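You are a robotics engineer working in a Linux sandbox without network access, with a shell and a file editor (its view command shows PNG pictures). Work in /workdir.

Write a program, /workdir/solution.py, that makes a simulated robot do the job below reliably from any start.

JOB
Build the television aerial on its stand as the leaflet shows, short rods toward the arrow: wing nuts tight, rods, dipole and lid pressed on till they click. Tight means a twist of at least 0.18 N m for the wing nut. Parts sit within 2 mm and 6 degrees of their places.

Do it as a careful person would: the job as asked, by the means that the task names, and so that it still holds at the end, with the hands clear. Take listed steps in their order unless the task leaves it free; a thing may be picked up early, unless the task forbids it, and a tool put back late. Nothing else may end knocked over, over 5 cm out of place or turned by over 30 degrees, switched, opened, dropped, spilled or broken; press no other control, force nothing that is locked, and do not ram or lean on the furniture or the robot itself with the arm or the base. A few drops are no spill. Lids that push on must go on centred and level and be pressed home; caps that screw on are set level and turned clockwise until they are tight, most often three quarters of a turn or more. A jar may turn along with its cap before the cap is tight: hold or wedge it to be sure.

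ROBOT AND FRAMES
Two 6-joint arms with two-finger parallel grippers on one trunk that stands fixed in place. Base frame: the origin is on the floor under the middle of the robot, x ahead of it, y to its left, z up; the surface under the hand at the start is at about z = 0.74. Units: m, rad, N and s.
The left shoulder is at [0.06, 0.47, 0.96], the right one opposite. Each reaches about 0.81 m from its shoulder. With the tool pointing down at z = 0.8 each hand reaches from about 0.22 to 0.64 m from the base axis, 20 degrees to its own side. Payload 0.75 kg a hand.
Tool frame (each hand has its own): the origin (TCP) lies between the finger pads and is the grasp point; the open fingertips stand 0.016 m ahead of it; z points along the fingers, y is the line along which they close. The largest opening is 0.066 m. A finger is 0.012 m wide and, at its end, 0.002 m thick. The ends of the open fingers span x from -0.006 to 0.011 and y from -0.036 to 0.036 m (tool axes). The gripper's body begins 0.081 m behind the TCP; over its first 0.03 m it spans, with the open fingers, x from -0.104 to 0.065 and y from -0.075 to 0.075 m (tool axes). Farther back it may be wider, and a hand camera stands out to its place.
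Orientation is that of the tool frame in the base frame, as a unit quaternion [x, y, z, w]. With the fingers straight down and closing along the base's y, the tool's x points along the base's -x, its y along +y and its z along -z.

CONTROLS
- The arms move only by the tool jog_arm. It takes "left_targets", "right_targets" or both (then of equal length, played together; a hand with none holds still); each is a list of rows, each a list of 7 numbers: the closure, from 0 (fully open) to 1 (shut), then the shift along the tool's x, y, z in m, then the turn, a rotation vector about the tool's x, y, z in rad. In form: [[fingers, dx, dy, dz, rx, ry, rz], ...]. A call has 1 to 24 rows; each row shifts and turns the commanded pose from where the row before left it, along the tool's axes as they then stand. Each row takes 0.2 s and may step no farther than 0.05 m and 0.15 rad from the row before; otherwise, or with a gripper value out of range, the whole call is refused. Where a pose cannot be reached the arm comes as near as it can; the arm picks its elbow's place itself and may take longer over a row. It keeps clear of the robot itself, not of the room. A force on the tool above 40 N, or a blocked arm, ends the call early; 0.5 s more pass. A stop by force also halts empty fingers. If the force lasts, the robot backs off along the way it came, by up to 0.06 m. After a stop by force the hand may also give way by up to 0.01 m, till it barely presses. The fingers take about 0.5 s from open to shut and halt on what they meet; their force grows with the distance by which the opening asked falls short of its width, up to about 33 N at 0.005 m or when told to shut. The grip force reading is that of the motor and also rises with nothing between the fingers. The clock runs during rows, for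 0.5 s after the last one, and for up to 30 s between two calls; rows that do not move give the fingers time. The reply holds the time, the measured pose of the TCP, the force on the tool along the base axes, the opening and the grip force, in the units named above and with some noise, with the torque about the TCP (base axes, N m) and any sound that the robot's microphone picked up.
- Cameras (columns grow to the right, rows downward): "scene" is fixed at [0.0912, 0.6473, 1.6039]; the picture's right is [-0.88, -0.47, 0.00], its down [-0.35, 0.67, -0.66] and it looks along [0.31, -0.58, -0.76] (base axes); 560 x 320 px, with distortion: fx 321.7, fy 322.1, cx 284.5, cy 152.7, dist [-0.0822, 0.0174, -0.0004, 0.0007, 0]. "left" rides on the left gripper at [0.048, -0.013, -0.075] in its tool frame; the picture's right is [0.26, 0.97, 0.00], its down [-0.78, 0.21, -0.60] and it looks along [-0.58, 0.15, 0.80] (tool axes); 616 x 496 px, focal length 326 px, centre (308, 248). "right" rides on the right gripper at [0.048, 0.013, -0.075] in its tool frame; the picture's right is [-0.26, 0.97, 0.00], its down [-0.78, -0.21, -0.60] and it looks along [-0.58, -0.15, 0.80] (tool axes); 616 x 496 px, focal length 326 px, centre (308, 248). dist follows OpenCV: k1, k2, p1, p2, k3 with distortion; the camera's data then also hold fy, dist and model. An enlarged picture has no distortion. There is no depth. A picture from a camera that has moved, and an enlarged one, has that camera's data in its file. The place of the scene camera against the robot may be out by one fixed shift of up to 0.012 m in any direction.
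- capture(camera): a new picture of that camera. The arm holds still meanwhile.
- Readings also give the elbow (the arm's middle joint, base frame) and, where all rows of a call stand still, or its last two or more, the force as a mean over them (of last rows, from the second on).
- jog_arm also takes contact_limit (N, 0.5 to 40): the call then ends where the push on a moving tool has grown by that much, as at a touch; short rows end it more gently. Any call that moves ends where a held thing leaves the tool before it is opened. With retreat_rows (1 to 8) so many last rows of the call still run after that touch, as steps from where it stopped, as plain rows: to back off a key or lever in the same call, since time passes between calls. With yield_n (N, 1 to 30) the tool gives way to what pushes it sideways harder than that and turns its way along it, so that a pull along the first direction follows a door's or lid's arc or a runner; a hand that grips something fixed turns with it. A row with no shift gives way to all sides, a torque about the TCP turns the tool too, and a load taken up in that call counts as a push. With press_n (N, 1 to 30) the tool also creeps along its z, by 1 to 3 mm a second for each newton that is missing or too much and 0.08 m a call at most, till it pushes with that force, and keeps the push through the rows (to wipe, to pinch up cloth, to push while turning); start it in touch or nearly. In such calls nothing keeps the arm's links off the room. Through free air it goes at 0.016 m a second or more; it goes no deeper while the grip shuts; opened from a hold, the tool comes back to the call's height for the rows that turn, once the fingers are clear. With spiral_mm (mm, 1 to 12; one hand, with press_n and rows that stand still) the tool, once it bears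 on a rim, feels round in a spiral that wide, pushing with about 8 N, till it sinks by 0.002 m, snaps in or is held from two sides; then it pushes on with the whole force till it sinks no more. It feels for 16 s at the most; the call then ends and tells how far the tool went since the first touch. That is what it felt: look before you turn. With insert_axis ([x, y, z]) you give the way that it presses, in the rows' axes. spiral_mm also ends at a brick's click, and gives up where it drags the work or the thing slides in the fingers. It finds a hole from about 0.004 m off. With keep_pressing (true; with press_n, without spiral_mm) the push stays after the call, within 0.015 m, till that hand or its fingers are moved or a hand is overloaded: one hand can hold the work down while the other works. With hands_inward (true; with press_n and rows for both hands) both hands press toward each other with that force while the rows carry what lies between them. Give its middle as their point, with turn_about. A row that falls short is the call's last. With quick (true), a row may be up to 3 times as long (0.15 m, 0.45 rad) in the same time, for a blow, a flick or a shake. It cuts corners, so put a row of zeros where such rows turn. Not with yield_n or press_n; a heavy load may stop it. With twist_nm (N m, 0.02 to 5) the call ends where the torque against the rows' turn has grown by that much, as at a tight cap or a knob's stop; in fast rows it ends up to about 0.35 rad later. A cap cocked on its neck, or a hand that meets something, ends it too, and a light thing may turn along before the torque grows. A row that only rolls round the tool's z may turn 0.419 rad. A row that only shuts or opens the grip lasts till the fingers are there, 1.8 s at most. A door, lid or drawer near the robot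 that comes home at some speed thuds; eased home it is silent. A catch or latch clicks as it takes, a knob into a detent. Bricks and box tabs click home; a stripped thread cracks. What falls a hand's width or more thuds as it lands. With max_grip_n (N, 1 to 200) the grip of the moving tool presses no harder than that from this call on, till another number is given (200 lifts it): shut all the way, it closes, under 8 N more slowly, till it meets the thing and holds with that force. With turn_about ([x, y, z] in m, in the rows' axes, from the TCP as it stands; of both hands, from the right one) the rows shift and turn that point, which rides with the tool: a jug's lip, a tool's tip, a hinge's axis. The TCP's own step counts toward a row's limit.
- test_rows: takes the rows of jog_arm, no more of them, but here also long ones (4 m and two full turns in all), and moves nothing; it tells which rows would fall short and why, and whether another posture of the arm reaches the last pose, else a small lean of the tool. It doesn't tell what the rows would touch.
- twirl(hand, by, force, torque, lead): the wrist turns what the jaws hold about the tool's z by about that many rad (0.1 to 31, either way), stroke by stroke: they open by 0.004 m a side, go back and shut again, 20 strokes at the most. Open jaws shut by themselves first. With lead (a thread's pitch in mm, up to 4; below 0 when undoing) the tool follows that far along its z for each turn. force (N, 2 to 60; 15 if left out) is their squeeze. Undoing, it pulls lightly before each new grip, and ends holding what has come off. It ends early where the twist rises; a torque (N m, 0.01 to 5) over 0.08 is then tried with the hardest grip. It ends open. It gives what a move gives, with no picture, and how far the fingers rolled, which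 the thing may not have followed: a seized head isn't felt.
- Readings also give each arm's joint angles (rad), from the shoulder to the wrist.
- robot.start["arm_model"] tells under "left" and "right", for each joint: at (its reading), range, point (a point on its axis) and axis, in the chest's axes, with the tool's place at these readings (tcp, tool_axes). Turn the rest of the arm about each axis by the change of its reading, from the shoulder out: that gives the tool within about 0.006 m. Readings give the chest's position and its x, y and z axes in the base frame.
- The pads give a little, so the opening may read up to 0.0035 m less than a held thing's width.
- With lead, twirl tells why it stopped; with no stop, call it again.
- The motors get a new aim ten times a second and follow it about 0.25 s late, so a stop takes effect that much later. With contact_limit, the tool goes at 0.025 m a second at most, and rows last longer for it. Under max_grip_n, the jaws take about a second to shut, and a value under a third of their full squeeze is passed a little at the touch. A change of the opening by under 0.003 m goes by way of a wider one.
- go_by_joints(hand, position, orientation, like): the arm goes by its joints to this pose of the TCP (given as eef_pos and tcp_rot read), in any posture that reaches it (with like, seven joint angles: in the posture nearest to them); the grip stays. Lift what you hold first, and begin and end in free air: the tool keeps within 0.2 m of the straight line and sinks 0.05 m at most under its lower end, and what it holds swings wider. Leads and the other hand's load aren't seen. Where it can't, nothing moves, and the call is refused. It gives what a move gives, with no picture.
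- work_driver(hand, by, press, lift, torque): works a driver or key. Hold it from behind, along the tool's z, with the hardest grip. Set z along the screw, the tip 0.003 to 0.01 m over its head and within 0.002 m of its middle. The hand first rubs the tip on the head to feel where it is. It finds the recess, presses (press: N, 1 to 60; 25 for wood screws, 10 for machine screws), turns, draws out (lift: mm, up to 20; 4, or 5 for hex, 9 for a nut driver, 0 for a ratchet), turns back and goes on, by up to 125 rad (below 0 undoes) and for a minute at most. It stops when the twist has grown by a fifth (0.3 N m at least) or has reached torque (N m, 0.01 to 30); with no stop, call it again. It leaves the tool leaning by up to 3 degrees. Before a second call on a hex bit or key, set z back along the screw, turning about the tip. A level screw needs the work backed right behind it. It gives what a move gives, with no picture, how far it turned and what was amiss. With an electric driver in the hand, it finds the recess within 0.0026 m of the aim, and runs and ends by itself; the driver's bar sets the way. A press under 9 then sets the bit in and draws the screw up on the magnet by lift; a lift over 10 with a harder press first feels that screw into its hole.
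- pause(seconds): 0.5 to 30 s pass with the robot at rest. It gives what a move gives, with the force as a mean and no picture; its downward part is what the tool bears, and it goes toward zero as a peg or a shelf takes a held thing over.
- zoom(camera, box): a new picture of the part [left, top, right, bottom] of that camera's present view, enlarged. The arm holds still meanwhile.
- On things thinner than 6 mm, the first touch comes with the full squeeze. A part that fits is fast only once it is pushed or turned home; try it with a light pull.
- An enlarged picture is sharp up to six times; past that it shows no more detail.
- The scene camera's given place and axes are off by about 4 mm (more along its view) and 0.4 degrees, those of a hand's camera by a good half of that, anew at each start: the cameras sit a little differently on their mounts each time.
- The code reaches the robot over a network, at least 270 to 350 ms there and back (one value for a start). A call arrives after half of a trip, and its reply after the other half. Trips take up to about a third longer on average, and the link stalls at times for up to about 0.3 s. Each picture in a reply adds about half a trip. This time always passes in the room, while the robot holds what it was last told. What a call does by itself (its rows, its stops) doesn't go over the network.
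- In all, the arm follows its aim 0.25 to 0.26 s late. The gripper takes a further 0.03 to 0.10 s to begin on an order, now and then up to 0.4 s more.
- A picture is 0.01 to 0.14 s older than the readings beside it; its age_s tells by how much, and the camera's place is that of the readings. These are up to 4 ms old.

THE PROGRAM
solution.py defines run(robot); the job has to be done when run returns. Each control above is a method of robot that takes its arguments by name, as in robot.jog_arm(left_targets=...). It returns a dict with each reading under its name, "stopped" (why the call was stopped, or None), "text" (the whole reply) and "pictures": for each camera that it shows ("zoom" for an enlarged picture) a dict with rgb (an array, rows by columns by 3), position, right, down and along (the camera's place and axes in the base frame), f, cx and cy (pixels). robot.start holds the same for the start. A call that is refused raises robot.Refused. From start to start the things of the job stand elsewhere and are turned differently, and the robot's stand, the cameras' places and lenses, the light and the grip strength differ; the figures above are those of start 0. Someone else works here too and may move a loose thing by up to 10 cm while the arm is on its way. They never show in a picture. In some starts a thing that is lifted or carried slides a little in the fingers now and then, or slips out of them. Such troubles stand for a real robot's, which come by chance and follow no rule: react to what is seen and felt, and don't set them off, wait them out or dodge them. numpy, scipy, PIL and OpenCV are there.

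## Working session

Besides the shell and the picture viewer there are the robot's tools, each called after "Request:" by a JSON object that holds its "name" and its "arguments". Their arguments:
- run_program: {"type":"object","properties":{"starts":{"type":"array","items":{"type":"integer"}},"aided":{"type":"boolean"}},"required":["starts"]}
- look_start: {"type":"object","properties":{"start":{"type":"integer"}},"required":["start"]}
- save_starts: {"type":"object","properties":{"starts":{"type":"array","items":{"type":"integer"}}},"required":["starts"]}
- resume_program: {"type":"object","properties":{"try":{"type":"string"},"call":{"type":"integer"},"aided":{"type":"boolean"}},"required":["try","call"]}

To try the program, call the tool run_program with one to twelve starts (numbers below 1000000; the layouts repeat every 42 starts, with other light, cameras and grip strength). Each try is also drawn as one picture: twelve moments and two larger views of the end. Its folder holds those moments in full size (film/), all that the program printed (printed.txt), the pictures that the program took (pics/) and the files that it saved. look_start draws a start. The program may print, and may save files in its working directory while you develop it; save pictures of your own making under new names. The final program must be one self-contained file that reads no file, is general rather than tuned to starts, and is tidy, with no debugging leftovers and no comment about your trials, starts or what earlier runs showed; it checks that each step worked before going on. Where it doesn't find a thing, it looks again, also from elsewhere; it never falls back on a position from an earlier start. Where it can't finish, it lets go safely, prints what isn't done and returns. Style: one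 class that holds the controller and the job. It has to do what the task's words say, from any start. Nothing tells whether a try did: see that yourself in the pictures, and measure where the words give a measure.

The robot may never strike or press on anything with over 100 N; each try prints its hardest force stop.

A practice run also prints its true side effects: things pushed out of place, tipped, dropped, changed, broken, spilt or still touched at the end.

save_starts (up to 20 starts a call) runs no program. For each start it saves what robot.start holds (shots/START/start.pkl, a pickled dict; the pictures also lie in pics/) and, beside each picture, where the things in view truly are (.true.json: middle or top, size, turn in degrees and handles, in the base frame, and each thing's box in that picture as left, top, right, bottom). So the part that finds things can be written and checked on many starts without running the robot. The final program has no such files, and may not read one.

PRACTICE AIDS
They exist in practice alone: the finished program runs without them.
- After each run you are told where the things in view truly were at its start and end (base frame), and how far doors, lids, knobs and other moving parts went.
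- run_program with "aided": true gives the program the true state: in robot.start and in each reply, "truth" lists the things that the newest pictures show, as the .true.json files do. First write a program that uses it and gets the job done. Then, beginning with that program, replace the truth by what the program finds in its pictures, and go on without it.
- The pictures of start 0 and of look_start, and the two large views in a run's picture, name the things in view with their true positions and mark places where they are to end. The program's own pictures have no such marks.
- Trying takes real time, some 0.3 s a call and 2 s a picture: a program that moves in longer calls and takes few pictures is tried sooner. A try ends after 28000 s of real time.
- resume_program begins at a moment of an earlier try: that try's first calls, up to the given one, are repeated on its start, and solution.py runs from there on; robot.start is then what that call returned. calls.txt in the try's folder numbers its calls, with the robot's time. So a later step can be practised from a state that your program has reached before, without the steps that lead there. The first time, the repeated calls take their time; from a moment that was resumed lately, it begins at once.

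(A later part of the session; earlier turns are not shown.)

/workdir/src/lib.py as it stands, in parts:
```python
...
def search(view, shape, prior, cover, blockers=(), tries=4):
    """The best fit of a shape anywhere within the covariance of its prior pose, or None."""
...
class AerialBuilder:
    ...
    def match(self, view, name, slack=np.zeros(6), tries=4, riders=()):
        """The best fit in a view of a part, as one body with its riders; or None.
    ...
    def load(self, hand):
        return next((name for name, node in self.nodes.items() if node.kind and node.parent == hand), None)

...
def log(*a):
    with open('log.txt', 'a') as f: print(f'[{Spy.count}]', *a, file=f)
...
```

View /workdir/tmp/a.png

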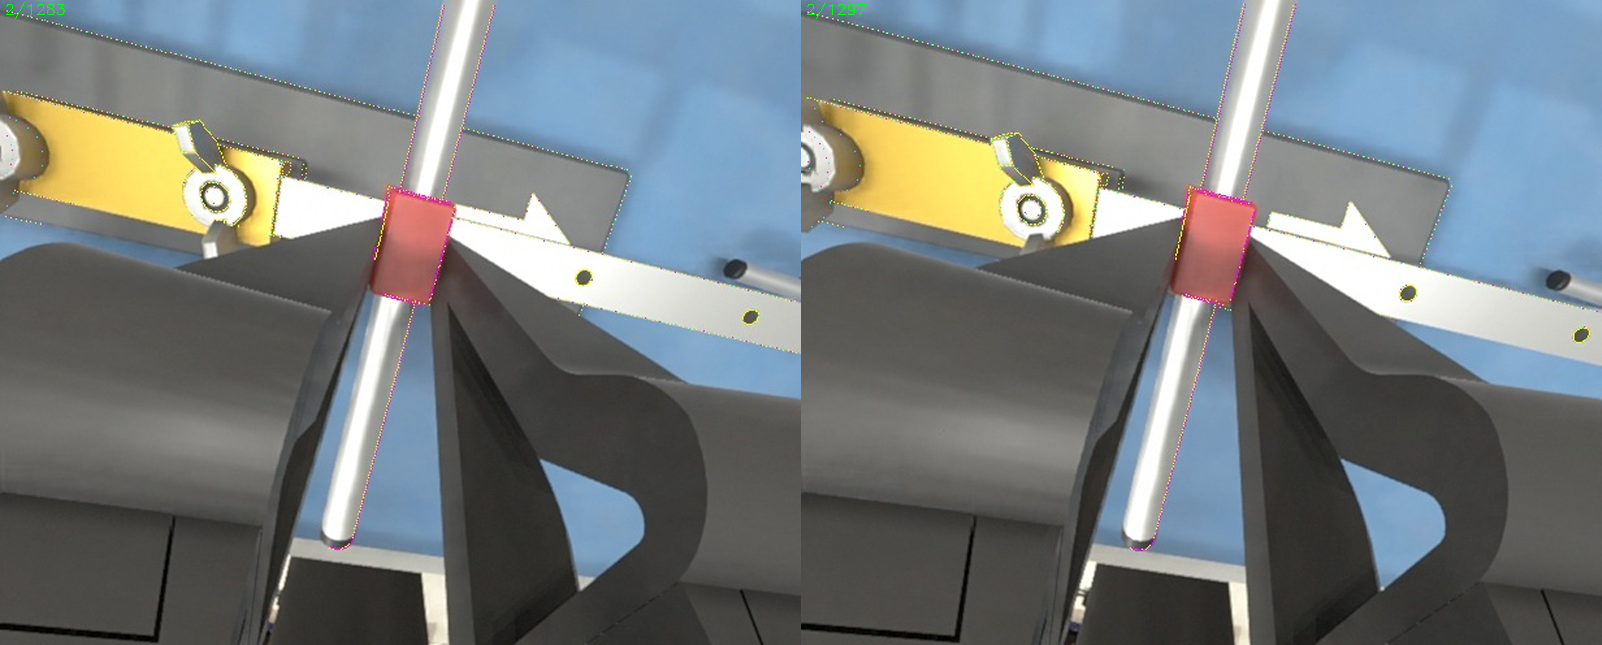

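```bash
cd /workdir; python3 - <<'E'
import json,glob,collections
d=collections.defaultdict(collections.Counter)
for f in glob.glob('shots/*/pics/*scene.true.json'):
    for t in json.load(open(f))['things']:
        if t['tilt']<3: d[t['name']][tuple(t['size'])]+=1
for k,v in d.items(): print(k,dict(v))
E
cat > dev/pk.py <<'E'
# pairs PECK estimates with truth tilts
import re,glob,sys,collections
import numpy as np
rows=collections.defaultdict(list)
for f in sorted(glob.glob(f'/workdir/runs/{sys.argv[1]}_*/log.txt')):
    L=open(f).read().split('\n'); seen=set()
    for i,l in enumerate(L):
        m=re.match(r'\[(\d+)\] mount (.*) (left|right) cost',l)
        if m: hand=m[3]; first=True
        m=re.search(r'lean (\d+) room',l)
        if m: lean=int(m[1])
        m=re.match(r'\[(\d+)\] PECK ([a-z]+)( \d)? \[(.*?)\] \[(.*?)\] (\w+) (\S+)',l)
        if m:
            T=[]
            for x in L[i+1:i+5]:
                if 'TRUTH' not in x: break
                T.append(eval(x[x.index('{'):]))
            est=np.array(m[5].split(),float)
            if T and first: rows[m[2]].append((f.split('start')[1].split('/')[0],m[1],hand[0],lean,max(t['tilt'] for t in T),round(float(np.hypot(*est[3:5])),1),m[6][0],est[2]))
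            first=False
for k in sys.argv[2:]:
    print(k); print('  '.join(f'{r[0]}/{r[1]}{r[2]} L{r[3]} t{r[4]}~{r[5]:.0f} h{r[7]:.0f}{r[6]}' for r in rows[k]))
E
python3 dev/pk.py 037 reflector red yellow green dipole balun lid clamp
```

```text
aerial stand {(0.34, 0.085, 0.112): 20}
aerial boom {(0.585, 0.015, 0.028): 20}
boom clamp {(0.076, 0.022, 0.012): 19}
reflector bracket {(0.111, 0.022, 0.093): 20}
balun board {(0.028, 0.038, 0.02): 19}
wing nut {(0.032, 0.015, 0.019): 52}
folded dipole {(0.044, 0.257, 0.028): 20}
dipole lid {(0.044, 0.054, 0.024): 20}
reflector rod {(0.014, 0.278, 0.023): 59}
long director rod {(0.014, 0.168, 0.023): 38}
medium director rod {(0.014, 0.148, 0.023): 23}
reflector
1/1257l L14 t1~1 h2T  1/1295l L18 t2~1 h-0T  12/883r L17 t1~1 h-3T  12/939r L2 t58~7 h-0F  12/1006r L16 t97~9 h-3F  12/1070r L6 t114~4 h21F  12/1133r L2 t110~6 h14F  12/1276r L1 t89~1 h-0F  12/1462r L7 t87~0 h-1F  14/1055l L20 t0~0 h1T  14/1086l L18 t2~1 h-3T  14/1115l L9 t0~2 h1T  15/849l L14 t2~1 h1T  15/883l L6 t12~1 h-4F  15/958l L8 t2~2 h1T  17/692l L14 t0~1 h1T  17/723l L3 t4~2 h-2T  17/759l L15 t7~0 h9F  17/819l L1 t1~1 h1T  19/710l L13 t9~1 h-3F  19/791l L18 t32~12 h7F  19/852l L17 t33~2 h-4F  19/908l L13 t4~3 h2T  19/948l L1 t1~2 h0T  19/992l L16 t3~2 h-1T  2/966l L13 t2~1 h-0T  2/995l L4 t2~1 h1T  2/1034l L14 t23~2 h-5F  2/1107l L2 t0~1 h1T  5/961l L15 t2~1 h-1T  5/993l L3 t21~7 h-2F  5/1063l L7 t5~2 h-0T  5/1103l L16 t1~1 h9F  7/884l L13 t1~0 h1T  7/916l L4 t9~2 h-2F  7/1034l L1 t0~0 h1T  7/1062l L13 t3~2 h1T  9/869l L15 t8~1 h-3F  9/943l L14 t2~1 h0T  9/972l L14 t1~0 h1T  9/1010l L16 t5~2 h1T
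red
14/1152r L23 t17~1 h-3F  14/1228r L22 t25~1 h-6F  14/1292l L16 t1~1 h0T  14/1326r L9 t1~1 h1T  15/1023l L15 t3~0 h-0T  15/1093r L15 t91~1 h-0F  17/912l L4 t3~1 h8F  17/969r L18 t2~1 h-1T  19/1045l L8 t1~1 h1T  19/1084r L33 t3~0 h-3T  2/1226l L2 t2~1 h1T  2/1292l L18 t5~1 h9F  2/1427l L16 t4~0 h9F  2/1564l L15 t4~2 h8F  2/1741l L16 t4~1 h9F  5/1167l L9 t1~1 h1T  5/1203r L17 t2~0 h-2T  7/1126l L8 t1~1 h1T  7/1162r L44 t2~2 h-1T  9/1072l L9 t2~0 h7F  9/1118r L16 t2~1 h0T
yellow
14/1356r L3 t2~1 h1T  14/1386r L24 t1~1 h1T  15/1345r L1 t1~1 h0T  15/1398r L1 t1~1 h0T  17/999r L23 t3~1 h1T  17/1050r L10 t9~0 h-2F  19/1129r L24 t3~1 h1T  19/1157r L10 t3~1 h10F  5/1247r L2 t2~1 h1T  5/1301r L1 t0~1 h1T  7/1205r L22 t2~1 h3T  7/1236r L17 t3~1 h3F  9/1145r L2 t2~1 h0T  9/1186r L17 t1~1 h0T
green
14/1415r L1 t1~1 h1T  14/1444r L4 t0~1 h1T  17/1150r L7 t1~1 h1T  17/1176r L1 t0~0 h8F  5/1359r L1 t1~0 h0T  5/1391r L0 t0~1 h0T
dipole
1/894l L41 t2~1 h2T  1/1217l L41 t1~2 h-1T  12/562r L9 t0~0 h9F  12/806r L7 t0~1 h-2T  14/852l L40 t4~1 h0T  15/663l L40 t2~0 h1T  17/539l L8 t1~0 h8F  19/488l L18 t0~0 h0T  2/632l L8 t2~1 h-3F  5/785l L40 t1~1 h-1T  7/612l L40 t5~0 h7F  9/475l L41 t3~0 h0T  9/515l L8 t0~0 h-0T
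balun
1/933l L15 t2~1 h7F  1/985l L11 t4~5 h6F  12/607r L2 t1~1 h-0F  12/634r L4 t2~0 h1F  12/692r L1 t2~1 h5T  14/914l L7 t2~0 h6F  15/735l L6 t2~1 h-1F  17/603l L2 t1~1 h-0F  19/547l L2 t1~1 h0F  2/745l L16 t2~0 h5F  5/815l L7 t2~1 h0F  5/878l L2 t1~0 h-0F  7/704l L7 t1~1 h5F  7/759l L1 t3~1 h5F  9/567l L3 t0~2 h2F  9/619l L1 t2~6 h3T  9/689l L1 t2~0 h-0T
lid
1/1126l L0 t1~1 h2F  12/721r L1 t2~1 h3F  14/963l L40 t1~1 h6F  15/796l L1 t1~0 h5F  17/653l L1 t1~1 h2F  19/596l L1 t1~2 h2F  2/879l L1 t1~1 h1F  5/930l L1 t0~1 h2F  7/827l L1 t1~1 h7F  9/740l L1 t1~0 h5F
clamp
1/304l L32 t1~0 h12F  12/109l L13 t1~1 h0F  14/199r L31 t1~0 h12F  15/198l L32 t2~2 h6F  17/127l L2 t2~1 h12F  19/173l L17 t0~1 h0F  2/142l L0 t1~1 h0F  5/201l L18 t4~1 h10F  7/131l L15 t2~0 h12F  9/127l L8 t0~1 h0F
```

```bash
cd /workdir; wc -l src/*.py solution.py; ls runs | tail -15; ls dev
```

```text
   217 src/a_base.py
   104 src/b_prim.py
    88 src/c_parts.py
   213 src/d_vision.py
   316 src/e_plan.py
   171 src/e_spot.py
   363 src/f_core.py
   126 src/g_plan.py
   112 src/h_move.py
   216 src/h_seek.py
   543 src/i_job.py
  2546 src/lib.py
    16 src/sheet.py
    53 src/t1.py
    11 src/t10.py
    14 src/t11.py
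    17 src/t12.py
    29 src/t13.py
    26 src/t14.py
    27 src/t15.py
    12 src/t2.py
    27 src/t3.py
    12 src/t4.py
    13 src/t5.py
    46 src/t6.py
    46 src/t7.py
    31 src/t8.py
    17 src/t9.py
    69 src/tcommon.py
    77 src/z_dev.py
  2563 solution.py
  8121 total
036_start5
036_start7
036_start9
037_start0
037_start1
037_start10
037_start12
037_start14
037_start15
037_start17
037_start19
037_start2
037_start5
037_start7
037_start9
P.json
c1.py
c2.py
e1.py
e2.py
ed.py
ex.py
exp1.py
exp2.py
exp3.py
exp4.py
exp5.py
hand.py
k1.py
k2.py
k3.py
k4.py
k5.py
kin.py
layouts.py
lint.py
look1.py
m1.py
m2.py
m3.py
m4.py
m5.py
mont.py
n1.py
p1.py
p2.py
p3.py
p4.py
p5.py
p6.py
pk.py
plan.py
plot.py
pv.py
q1.py
q2.py
r31.py
r31b.py
s1.py
s10.py
s1all.sh
s2.py
s3.py
s4.py
s5.py
s6.py
s7.py
s8.py
s9.py
seg.sh
sg.sh
shapes.py
sheet.py
story.sh
tool.py
vis.py
w1.py
w2.py
```

```bash
cd /workdir; cat src/i_job.py
```

```text
    # ---- taking and setting down
    def look(self, view, names, **slacks):
        """Fits the named parts in a view. Returns those that were found."""
        if set(names) & {'stand', *self.mounted}:
            self.locate_work(view)
        return [name for name in names if self.locate(view, name, slacks.get(name))]

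    def neighbours(self, point, reach, without=()):
        """The parts within reach of a point, the nearest first."""
        gaps = {name: distance(SHAPES[kind], move(inv(T), point[None]), reach) for name, (kind, T) in self.layout().items() if name not in without}
        return sorted((name for name in gaps if gaps[name] < reach), key=gaps.get)

    def widest(self, T, least, points):
        """The widest opening of the fingers that leaves them room at T."""
        return next((width for width in (OPENING, 0.05, 0.036) if width > least and hand_room(T, width, points) > 0.006), least)

    def holds(self, hand):
        return self.width(hand) > 0.004

    def take(self, name, way):
        """Picks a part up, unless it turns out to lie otherwise than was thought."""
        hand, planned, kind = way.hand, self.pose(name), self.nodes[name].kind
        self.park(OTHER[hand])
        goal = lambda back=0.0: backed(self.pose(name) @ way.G, back)
        self.travel(hand, self.joints_for(hand, goal(0.048)), self.widest(goal(0.048), way.opening, self.obstacles(self.layout())))
        self.loosen(name, spread(1, 1, 0.5, 1, 1, 2))
        others = self.neighbours(planned[:3, 3], 0.07, [name])[:3]
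        if name not in self.look(self.picture(hand), [name] + others, **{name: spread(8, 8, 4, 8, 8, 8)}):
            self.refuted.append((kind, planned[:3, 3]))
            return self.forget(name)
        self.ground(name)
        change = offset(planned, self.pose(name))
        log('take', name, hand, 'change', mm(change), 'opening', round(way.opening, 3), 'lean', round(lean(goal()) / DEG), way.groping)  # dev
        if (norm(change[3:]) > 15 * DEG or self.joints_for(hand, goal(), -0.02) is None
                or fingertips_low(goal(), way.opening) < max(lowest(SHAPES[kind], self.pose(name)), TABLE) - 0.0015
                or hand_room(goal(), way.opening, self.obstacles(self.layout(), name)) < -0.0005):
            return
        self.glide(hand, goal(0.018), closure=1 - way.opening / OPENING)
        self.loosen(name, spread(0.5, 0.5, 0.2, 0.5, 0.5, 1))
        if not self.look(self.picture(hand), [name], **{name: spread(4, 4, 2, 4, 4, 4)}):
            self.forget(name)
            raise RuntimeError(f'the {name} is not to be seen from close by')
        self.glide(hand, goal(0.008))
        self.settle(hand, goal(0.008), 0.0015)
        self.glide(hand, goal())
        log('   grasp error', mm(offset(goal(), self.pose(hand))))  # dev
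        if way.groping:
            self.press(hand, 5, lambda: False, 3)
            self.relax(hand)
        self.grasp(hand, name, way)

    def grasp(self, hand, name, way):
        """Shuts the fingers on a part, slowly if they meet it at a slant, lifts it a little and looks how it is held."""
        if way.skew != (0, 0) and not (self.nodes[name].kind == 'nut' and way.grip.fits):
            for width in np.arange(way.opening - 0.008, way.grip.width, -0.005):
                self.set_fingers(hand, width)
        self.set_fingers(hand, 0)
        state(self, hand, 'gripped')  # dev
        self.grip[hand], gripped = way.grip, self.pose(hand)
        self.attach(name, hand)
        self.squeeze(name, way.grip)
        if -0.005 < self.width(hand) - way.grip.width < 0.0025:
            self.glide(hand, lifted(gripped, 0.008))
            self.check_hold(hand)
            if self.find_load(self.picture(hand), spread(4, 4, 4, 6, 6, 6)):
                self.mountable = self.mountable and self.sits_well(hand)
                return
            self.glide(hand, gripped)
        self.let_go(hand, way.opening)
        self.forget(name)
        way.grip.cost += 1
        raise RuntimeError(f'the fingers have missed the {name}')

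    def squeeze(self, name, grip):
        """Takes in that the jaws have turned and centred the part. They do not turn a nut about its round hub."""
        node, hub = self.nodes[name], self.nodes[name].kind == 'nut' and grip.width == HUB
        line = unit(np.array([0, 1, 0]) - node.T[:3, 2] * node.T[1, 2]) if hub else node.T[:3, :3] @ grip.G[:3, 1]
        node.T = turned(node.T, np.cross(line, [0, 1, 0]), PAD)
        node.T[1, 3] -= move(node.T @ grip.G, PAD)[1]
        self.loosen(name, spread(0.8, 0.8, 0.8, 3, 3, 12 if hub else 3))

    def sits_well(self, hand):
        """Whether the held part lies between the fingers about as its grip has it."""
        grip, G = self.grip[hand], inv(self.nodes[self.load(hand)].T)
        deeper = fingertips_low(grip.G, grip.width) - fingertips_low(G, grip.width)
        log('   in hand', round(math.acos(min(G[2, :3] @ grip.G[2, :3], 1)) / DEG), 'deeper', round(deeper * 1e3, 1))  # dev
        return G[2, :3] @ grip.G[2, :3] > math.cos(20 * DEG) and -0.006 < deeper < grip.spare

    def let_go(self, hand, width, parent=None):
        """Opens the fingers that far and draws them back."""
        name = self.load(hand)
        self.relax(hand)
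        self.attach(name, parent)
        self.loosen(name, spread(1, 1, 1.5, 2, 2, 2))
        self.set_fingers(hand, min(width, OPENING))
        self.glide(hand, backed(self.pose(hand), 0.04))

    def check_hold(self, hand):
        if not self.holds(hand):
            raise RuntimeError(f'the {self.load(hand)} has slipped out')

    def find_load(self, view, slack):
        """Fits the held part in a view, though it may have slid or turned between the pads. True if it was found."""
        for angle, reach in ((2, slack), (20, spread(10, 10, 10, 12, 12, 12))):
            self.swivel(view.hand, angle * DEG)
            if self.locate(view, self.load(view.hand), reach):
                return True
        return False

    def sight(self, hand, others, slack):
        """Takes a picture of the held part and of the parts it goes on. Returns the view if it shows the first of those."""
        view = self.picture(hand)
        if self.load(hand) and not self.find_load(view, slack):
            self.mountable = False
            raise RuntimeError(f'the {self.load(hand)} is not to be seen in the fingers')
        return view if others[0] in self.look(view, others) else None

    def foresight(self, view, T, others):
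        """How far the place below the fingers would be left in doubt by a view like this one with the tool at T."""
        hand, layout, below = view.hand, self.layout(), shift(*move(T, PAD)[:2], self.pose(others[0])[2, 3])
        eye, H = inv(T @ self.nodes[hand + ' camera'].T), np.diag(1 / spread(3, 3, 3, 1, 1, 1) ** 2)
        places = {name: eye @ (T @ self.nodes[name].T if name == self.load(hand) else U) for name, (_, U) in layout.items()}
        for name in others:
            shape, C = SHAPES[layout[name][0]], places[name]
            bodies = view.fingers + [(SHAPES[layout[other][0]], U) for other, U in places.items() if other != name]
            s = samples(view, shape, C, overlapping(view, shape, C, bodies), 110)
            if len(s.p) >= 10:
                J = image_edges(view, C, s)[2] @ adjoint(inv(below) @ layout[name][1])
                H += J.T @ (J * (0.2 * s.w)[:, None])
        return math.sqrt(np.diag(np.linalg.inv(H))[:2].max())

    def vantages(self, hand, T, others):
        """Poses of the tool near T from which to look past the held part at those below, the best first."""
        if self.load(hand) == 'boom':
            return [T @ shift(y=y) for y in (0.03, -0.03, 0) if self.joints_for(hand, T @ shift(y=y), 0.02) is not None]
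        view, points, options = self.view_of(hand, self.robot.start['pictures'][hand]), self.surroundings(hand), []
        for x, y, z in itertools.product((0, 0.03, -0.03), (0, 0.03, -0.03), (0, 0.025)):
            U = shift(*rz(heading(T @ frame(DOWN))) @ [x, y, z]) @ T
            q = self.joints_for(hand, U, 0.02)
            column = [q] + [self.joints_for(hand, lifted(U, height)) for height in (0.03, 0.06)]
            if q is not None and (not (x or y or z) or all(self.clearance(hand, c, points) > 0.008 for c in column if c is not None)):
                options.append((self.foresight(view, U, others) + 0.006 * norm([x, y, z]), U))
        log('   vantages', [(round(c * 1e3, 2), (1e3 * (U - T)[:3, 3]).round().tolist()) for c, U in sorted(options, key=lambda o: o[0])[:4]], 'plain', round(options[0][0] * 1e3, 2))  # dev
        return [U for _, U in sorted(options, key=lambda option: option[0])[:3]]

    def hover(self, hand, goal, heights, others):
        """Brings a held part over its goal, looking on the way down, and from the side if it hides what lies below."""
        name, heights, seen = self.load(hand), [h for h in heights if self.joints_for(hand, goal(h), 0.02) is not None], False
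        if not heights:
            raise RuntimeError(f'the place for the {name} is out of reach')
        for T in self.vantages(hand, goal(heights[0]), others):
            self.travel(hand, self.joints_for(hand, T))
            self.check_hold(hand)
            seen = self.sight(hand, others, spread(6, 6, 6, 8, 8, 8)) or seen
            log('   doubt', mm(self.doubt(name, others[0])))  # dev
            if seen and name != 'boom' and self.doubt(name, others[0])[:2].max() < 0.0008:
                break
        if not seen:
            self.shifted = True
            raise RuntimeError(f'the {others[0]} is not where it was')
        if norm((goal(heights[0]) - self.pose(hand))[:3, 3]) > 0.012:
            self.travel(hand, self.joints_for(hand, goal(heights[0])))
        for height in heights[1:]:
            self.glide(hand, goal(height))
            self.check_hold(hand)
            self.sight(hand, others, spread(3, 3, 3, 5, 5, 5))

    def set_down(self, hand):
        """Sets the held part down on its stage, or on the best free place. Unless it surely stands there, it has to be found anew."""
        name, stage, width, step = self.load(hand), self.stage, self.grip[hand].width, self.step()
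        kind, now = self.nodes[name].kind, self.obstacles(self.layout(), name)
        stands = stage is not None and tilt(inv(stage.T) @ stage.lands) < 0.05 and tilt(stage.lands) < 0.1
        self.stage, self.mountable = None, False
        if stage is None:
            seatings = self.seatings(step, self.pose(step.on), now) if step.kind == kind else []
            stage = self.staging(kind, hand, inv(self.nodes[name].T), width, now, now, seatings)
        if stage is None:
            raise RuntimeError(f'there is no free place for the {name}')
        goal = lambda height: lifted(stage.T, height) @ inv(self.nodes[name].T)
        self.travel(hand, self.joints_for(hand, goal(0.015)))
        self.check_hold(hand)
        seen = self.find_load(self.picture(hand), spread(6, 6, 6, 8, 8, 8))
        log('SET DOWN', name, seen, stands, brief(stage.T), 'lean', round(lean(goal(0)) / DEG))  # dev
        if self.joints_for(hand, goal(0), -0.02) is None or lowest(BODY, goal(0)) < MAT + 0.002 or hand_room(goal(0), width, now) < -0.002:
            raise RuntimeError(f'the {name} has turned in the fingers')
        gap = max(MAT - 0.001 - fingertips_low(goal(0), width), 0 if seen else 0.008)
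        self.glide(hand, goal(gap + 0.004))
        self.glide(hand, goal(gap - 0.002), 0.003)
        self.let_go(hand, width + 0.008)
        self.transfers += 1
        if stands and not gap:
            self.nodes[name].T = frame(rz(heading(self.pose(name))), (*self.pose(name)[:2, 3], stage.lands[2, 3]))
        else:
            self.forget(name)

    # ---- screwing
    def stroke(self, hand, middle, end, width, **options):
        """Sets the fingers and then rolls them about their middle to that angle. Returns why that was stopped, if it was.

        Only open fingers are brought back on their line: what holds others off it would fling them the other way."""
        start = offset(middle, self.pose(hand))[5]
        path = self.through(hand, [rolled(middle, a) for a in np.linspace(start, end, int(abs(end - start) / 0.4) + 2)], np.inf)
        aims = [self.aim[hand]] + self.aims_along(hand, path[1:], None if self.width(hand) > CLEAR - 0.005 else path[0])
        return self.jog(hand, aims, 1 - width / OPENING, quick=True, **options)

    def twist(self, hand):
        """The torque with which the wrist turns clockwise."""
        return -float(self.pose(hand)[:3, 2] @ self.reply[hand + '_ft_torque'])

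    def find_nut(self, view, name, step):
        """Looks for a nut on its stud. Returns how far it is above its seat, or None."""
        seat, fits, doubt = lifted(step.seats[0], -step.thread), [], spread(0.8, 0.8, 2.5, 1, 1, 12)
        for height, yaw in itertools.product((0.001, 0.0045), np.arange(6) * np.pi / 6):
            T = seat @ frame(rz(yaw), (0, 0, height))
            self.add(name, step.on, T, doubt)
            fits.append((self.match(view, name, tries=0), T))
        found, T = max(fits, key=lambda item: item[0].score if item[0] else 0)
        self.add(name, step.on, T, doubt)
        return offset(seat, self.nodes[name].T)[2] if found and self.locate(view, name, tries=0) else None

    def spin(self, hand, name, middle):
        """Turns a nut by its wings, half a turn a stroke. True if it has become tight."""
        angle = lambda: offset(middle, self.pose(hand))[5]
        astray = lambda: norm(offset(rolled(middle, angle()), self.pose(hand))[:2])
        self.stroke(hand, middle, wrap(heading(inv(middle) @ self.pose(name) @ frame(DOWN)), np.pi), CLEAR)
        for k in range(22):
            if angle() > STROKE / 2 - 0.3:
                self.stroke(hand, middle, angle() - STROKE, CLEAR)
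                state(self, hand, f'   back off {mm(offset(rolled(middle, angle()), self.pose(hand)))}')  # dev
            stopped = self.stroke(hand, middle, STROKE / 2, DRIVE, twist_nm=0.25)
            state(self, hand, f'stroke {k} twist {self.twist(hand):.2f} off {mm(offset(rolled(middle, angle()), self.pose(hand)))}')  # dev
            while stopped and 'torque' in stopped and angle() < STROKE / 2 + 0.1 and astray() < 0.006:
                self.stroke(hand, middle, angle() + 0.11, CLENCH)
                state(self, hand, f'tighten twist {self.twist(hand):.2f} at {angle():.2f} off {mm(offset(rolled(middle, angle()), self.pose(hand)))}')  # dev
                if self.twist(hand) > 0.4:
                    return True
            if astray() > 0.007:
                break
        return False

    def screw(self, name, step):
        """Screws a nut that sits on its stud down till it is tight. False if it has come off."""
        seat, tight, misses = lambda: (self.pose(step.on) @ lifted(step.seats[0], -step.thread))[:3, 3], False, 0
        others = self.fixture(step, seat())
        way = min(filter(None, (turning_way(hand, seat(), self.obstacles(self.layout(), name)) for hand in HANDS)), key=lambda way: way.cost)
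< truncated lines 247-276 >
...elf.pose(hand), 0.03))
        raise RuntimeError(f'the {name} does not get tight')

    # ---- mounting
    def fixture(self, step, point):
        """The parts by which the place of a step is told."""
        near = [name for name in self.neighbours(point, 0.05) if name in self.mounted or name == 'stand']
        return [step.on] + [name for name in near if name != step.on][:3]

    def lower(self, hand, goal, height, step):
        """Lowers a held part bit by bit until it bears on something, clicks or is as low as it may go.

        Near a touch the shoulder does it: whether that sticks or slips, the part stays on its line. Once the part
        is guided by what it goes on, it is not steered any more."""
        stalls, free = 0, True
        while stalls < 3 and height() > step.floor:
            before = height()
            free = free and not stalls and before > step.first - 0.001
            target = lambda z: goal(z) if free else lifted(self.pose(hand), z - before)
            if 0.005 < before < step.first - 0.006:
                self.glide(hand, target(max(before - 0.009, 0.002)))
            else:
                self.ease(hand, target(min(before - 0.003, max(step.first - 0.002, before - 0.005))), [1, 3, 4, 5])
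            state(self, hand, f'lower {mm(offset(goal(0) @ self.nodes[self.load(hand)].T, self.pose(self.load(hand))))}')  # dev
            stalls = stalls + 1 if before - height() < 0.001 else 0
            if self.bearing(hand) > 7 or self.clicked:
                return

    def press(self, hand, limit, done, count=9):
        """Presses down harder and harder, up to a limit, until it is done."""
        for _ in range(count):
            if done() or self.bearing(hand) > limit:
                return
            self.push(hand, 4)
            state(self, hand, 'push')  # dev

    def entered(self, step, height, drop):
        """Whether a part is in its place, by its height over the seat and by how much lower it has got than when it was blocked."""
        if self.clicked or step.kind in STRADDLING:
            return self.clicked
        return (step.first < 0.007 and drop > 0.0023) or (not step.thread and height < min(0.6 * step.first, 0.0055))

    def insert(self, hand, step, seat, others):
        """Brings a part that hovers over its seat down on it. Where it is blocked, it tries the places round about.

        A nut drops so little that it is first set beside the hole, to feel how high the stud is."""
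        name, tip = self.load(hand), self.tip(hand)
        place = lambda: offset(self.pose(step.on) @ seat, self.pose(name))
        height = lambda: place()[2]
        beside = [0.005 * (inv(self.pose(step.on) @ seat) @ self.pose(hand))[:2, 1]] if step.thread else []
        pecks, middle, self.clicked = [], np.zeros(2), False
        for aside in beside + list(PECKS_ALONG if step.kind in STRADDLING else PECKS):
            goal = lambda z: self.pose(step.on) @ seat @ shift(*(middle + aside), z) @ inv(self.nodes[name].T)
            self.settle(hand, goal(step.first + 0.005), 0.001 if beside and not pecks else 0.0005)
            self.lower(hand, goal, height, step)
            if step.kind in STRADDLING and height() < step.first - 0.003:
                self.press(hand, step.force, lambda: self.clicked or height() < step.floor)
            pecks.append(Rec(level=move(forward(hand, self.q[hand]), tip)[2], at=place()[:2]))
            drop = max(peck.level for peck in pecks) - pecks[-1].level
            log('PECK', name, (middle + aside) * 1e3, mm(place()), self.clicked, round(drop * 1e3, 1)); show_truth(self, hand, step.kind, above=0.8)  # dev
            if self.entered(step, height(), drop):
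                return
            deepest = min(pecks[len(beside):] or pecks, key=lambda peck: peck.level)
            if step.first < 0.007 and pecks[-1].level - deepest.level > 0.0023:
                middle = deepest.at
            if step.kind not in ('balun', 'lid', *STRADDLING) and drop < 0.0005 and abs(height() - step.first) < 0.005:
                D = self.relative(name, step.on)[0]
                self.tie(name, step.on, lifted(D, step.first - height()), spread(1e3, 1e3, 0.5 if step.thread else 1.5, 1e3, 1e3, 1e3))
            self.rise(hand, step, seat, others)
        raise RuntimeError(f'the {name} does not go on')

    def rise(self, hand, step, seat, others):
        """Lifts a part that was blocked off its place, and looks at both again."""
        name = self.load(hand)
        self.relax(hand)
        self.glide(hand, lifted(self.pose(hand), step.first + 0.008 - min(offset(self.pose(step.on) @ seat, self.pose(name))[2], step.first)))
        self.check_hold(hand)
        self.glide(hand, self.pose(step.on) @ seat @ shift(z=step.first + 0.006) @ inv(self.nodes[name].T))
        self.loosen('stand', SLIDING / 2)
        self.loosen(name, spread(0.3, 0.3, 0.3, 1, 1, 0.5))
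        self.swivel(hand, 4 * DEG)
        self.sight(hand, others, spread(3, 3, 3, 5, 5, 5))
        if not self.sits_well(hand):
            raise RuntimeError(f'the {name} has shifted in the fingers')

    def mount(self, hand, step):
        """Puts the held part on its seat and lets go of it."""
        name, width = self.load(hand), self.grip[hand].width
        others, points = self.fixture(step, (self.pose(step.on) @ step.seats[0])[:3, 3]), self.obstacles(self.layout(), name)
        cost, seat = seat_option(hand, inv(self.nodes[name].T), width, step, self.pose(step.on), points)
        log('mount', name, hand, 'cost', round(cost, 1), others)  # dev
        if cost == np.inf:
            cost, seat = seat_option(hand, self.grip[hand].G, width, step, self.pose(step.on), points)
        goal = lambda height: lifted(self.pose(step.on) @ seat, height) @ inv(self.nodes[name].T)
        self.loosen('stand', SLIDING)
        self.hover(hand, goal, step.first + np.array([0.025, 0.007]), others)
        log('   doubt', mm(self.doubt(name, step.on)), 'lean', round(lean(self.pose(hand)) / DEG), 'room', hand_room(goal(0), width, self.obstacles(self.layout(), name)), 'in hand', mm(offset(inv(self.grip[hand].G), self.nodes[name].T)))  # dev
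        self.checkpoint('hover ' + name)  # dev
        self.mountable = False
        if (not self.sits_well(hand) or self.joints_for(hand, goal(0), -0.02) is None
                or hand_room(goal(0), width, self.obstacles(self.layout(), name)) < -0.004):
            raise RuntimeError(f'the {name} sits badly in the fingers')
        self.insert(hand, step, seat, others)
        self.placed, self.nodes[name].seat = Rec(name=name, hand=hand), seat
        rooms = {gap: hand_room(self.pose(hand), width + gap, self.obstacles(self.layout(), name)) for gap in (0.018, 0.013, 0.008)}
        self.let_go(hand, width + next(gap for gap in rooms if rooms[gap] > min(rooms[0.008] - 0.0005, 0.003)), step.on)
        self.set_fingers(hand, self.widest(self.pose(hand), self.width(hand), self.obstacles(self.layout())))
        self.checkpoint('set ' + name)  # dev

    def fast(self):
        """Whether the part that was last put on has clicked, and none has popped off."""
        return self.clicked and self.unlatched(1) <= 0

    def seated(self, name, step, hand):
        """Looks whether a part sits on its seat: with the hand that is over it, if there is one, and if need be from other sides."""
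        seat, views = self.nodes[name].seat, [self.picture(hand)] if hand else []
        place = (self.pose(step.on) @ seat)[:3, 3]
        for k in range(3):
            if len(views) <= k:
                self.look_down(views, place, 0.18)
            self.add(name, step.on, seat, spread(1, 1, 2, 2, 2, 2))
            self.loosen('stand', 2 * SLIDING)
            found = any(name in self.look(view, self.fixture(step, place) + [name], **{name: spread(4, 4, 6, 6, 6, 6)}) for view in views[k:])
            off = offset(seat, self.nodes[name].T)
            log('PLACED', name, found, mm(off), self.clicked, self.unlatched(1)); show_truth(self, hand, step.kind, above=0.8)  # dev
            if step.clicks and self.fast():
                return True
            if found:
                return norm(off[:2]) < (0.0022 if step.clicks else 0.003) and off[2] < 0.005 + 0.002 * step.clicks and norm(off[3:]) < 6 * DEG
        self.forget(name)
        return False

    def press_home(self, name, step):
        """Presses on a part that sits on its seat until it clicks."""
        way = pressing_way(step.kind, self.pose(name), self.obstacles(self.layout(), name))
        log('PRESS HOME', name, way and (way.hand, round(way.cost, 1)))  # dev
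        if way:
            hand, goal = way.hand, lambda back=0.0: backed(self.pose(name) @ way.G, back)
            self.park(OTHER[hand])
            self.travel(hand, self.joints_for(hand, goal(0.035)), self.widest(goal(0.035), way.opening, self.obstacles(self.layout())))
            self.look(self.picture(hand), self.fixture(step, self.pose(name)[:3, 3]) + [name])
            self.set_fingers(hand, way.opening)
            self.glide(hand, goal(0.008))
            self.settle(hand, goal(0.008), 0.001)
            self.glide(hand, goal())
            self.set_fingers(hand, 0)
            self.press(hand, step.force, self.fast, 12)
            self.relax(hand)
            self.set_fingers(hand, way.opening)
            self.glide(hand, backed(self.pose(hand), 0.04))

    def secure(self, step):
        """Finishes the step whose part was let go on its seat, or notes that the part has come off."""
        name = self.placed.name
        done = self.screw(name, step) if step.thread else self.seated(name, step, self.placed.hand)
        if done and step.clicks and not self.fast():
            self.placed.hand = None
            self.press_home(name, step)
            done = self.clicked
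        self.placed = None
        if not done:
            self.attach(name, None)
            raise RuntimeError(f'the {name} has not stayed on its seat')
        if not step.thread:
            self.tie(name, step.on, self.nodes[name].seat, spread(0.4, 0.4, 0.4, 0.7, 0.7, 0.7))
        self.mounted.append(name)
        self.latched += min(self.unlatched(), 0)
        self.checkpoint('done ' + name)  # dev

    def refasten(self):
        """After a pop, takes up again the step of the next part that may have made it."""
        self.suspects = [name for name in self.suspects if name in self.mounted and self.steps[self.mounted.index(name)].clicks]
        log('REFASTEN', self.suspects, self.unlatched())  # dev
        if self.suspects:
            index = self.mounted.index(self.suspects.pop(0))
            self.placed, self.clicked = Rec(name=self.mounted.pop(index), hand=None), True
            self.steps.insert(len(self.mounted), self.steps.pop(index))
        else:
            self.latched += self.unlatched()

    # ---- the job
    def fetch(self, step):
        """Takes up a part for a step, or one that has to be moved first."""
        name, way = self.best_way(step)
        if way is None:
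            self.forget(name)
            raise RuntimeError(f'there is no way to take the {name}')
        log('WAY', name, way.hand, round(way.cost, 1), 'staged' if way.stage else 'direct', way.skew)  # dev
        for other in self.layout() if way.stage is None else ():
            aside = other not in self.mounted + ['stand', name] and self.cleared.count(other) < 3 and self.clearing(other, name)
            if aside:
                name, way = other, aside
                self.cleared.append(other)
                log('CLEARING', name, way.hand, way.skew)  # dev
                break
        self.stage, self.mountable = way.stage, way.stage is None
        self.take(name, way)

    def advance(self):
        """Takes the next action toward the step whose turn it is."""
        step, hand = self.step(), next(filter(self.load, HANDS), None)
        if hand and not self.holds(hand):
            self.forget(self.load(hand))
        elif self.shifted:
            self.find_stand()
        elif hand and self.mountable:
            self.mount(hand, step)
        elif hand:
            self.set_down(hand)
        elif self.placed:
            self.secure(step)
        elif self.lost_at is not None or not self.loose(step.kind):
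            self.seek(step.kind)
        else:
            self.fetch(step)

    def withdraw(self):
        """Takes each hand straight up from whatever it may touch."""
        for hand in HANDS:
            if self.clearance(hand, self.q[hand], self.surroundings(hand)) < 0.01:
                self.relax(hand)
                for goal in (lifted(self.pose(hand), 0.025), backed(self.pose(hand), 0.025)):
                    if self.joints_for(hand, goal) is not None:
                        self.glide(hand, goal)
                        break

    def attempt(self, action, *arguments):
        """Does an action; after a setback the hands draw back. True if it went well."""
        try:
            action(*arguments)
            return True
        except Exception as setback:
            log('SETBACK', repr(setback), '' if type(setback) is RuntimeError else traceback.format_exc())  # dev
            if action != self.withdraw:
                self.attempt(self.withdraw)
            return False

    def complete(self):
        """Keeps at the next step until it is done and no click is missing, or it has gone wrong too often."""
        count, setbacks, self.transfers = len(self.mounted), 0, 0
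        for _ in range(90):
            if setbacks > PATIENCE or (len(self.mounted) > count and self.unlatched() <= 0):
                break
            setbacks += not self.attempt(self.refasten if len(self.mounted) > count else self.advance)
        return len(self.mounted) > count

    def prepare(self):
        """Finds the parts. Of the two nuts on the clamp, the one that is nearer to the robot's middle comes first."""
        self.seek()
        if not self.loose('stand'):
            raise RuntimeError('the stand is not to be found')
        boom = self.pose('stand') @ self.steps[0].seats[0]
        self.steps[2:4] = sorted(self.steps[2:4], key=lambda step: abs((boom @ step.seats[0])[1, 3]))

    def retire(self, hand):
        """Sets down what the hand still holds and takes it clear of the work."""
        if self.load(hand) and self.holds(hand):
            self.set_down(hand)
        self.park(hand)

    def build(self):
        """Does the steps in their order, and tells what is left undone."""
        if any(self.attempt(self.prepare) for _ in range(3)):
            all(self.complete() for _ in LEAFLET)
        for hand in HANDS:
            any(self.attempt(self.retire, hand) for _ in range(3))
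        left = [step.kind for step in self.steps[len(self.mounted):]]
        print('not done: ' + ', '.join(left) if left else 'the aerial is built')
```

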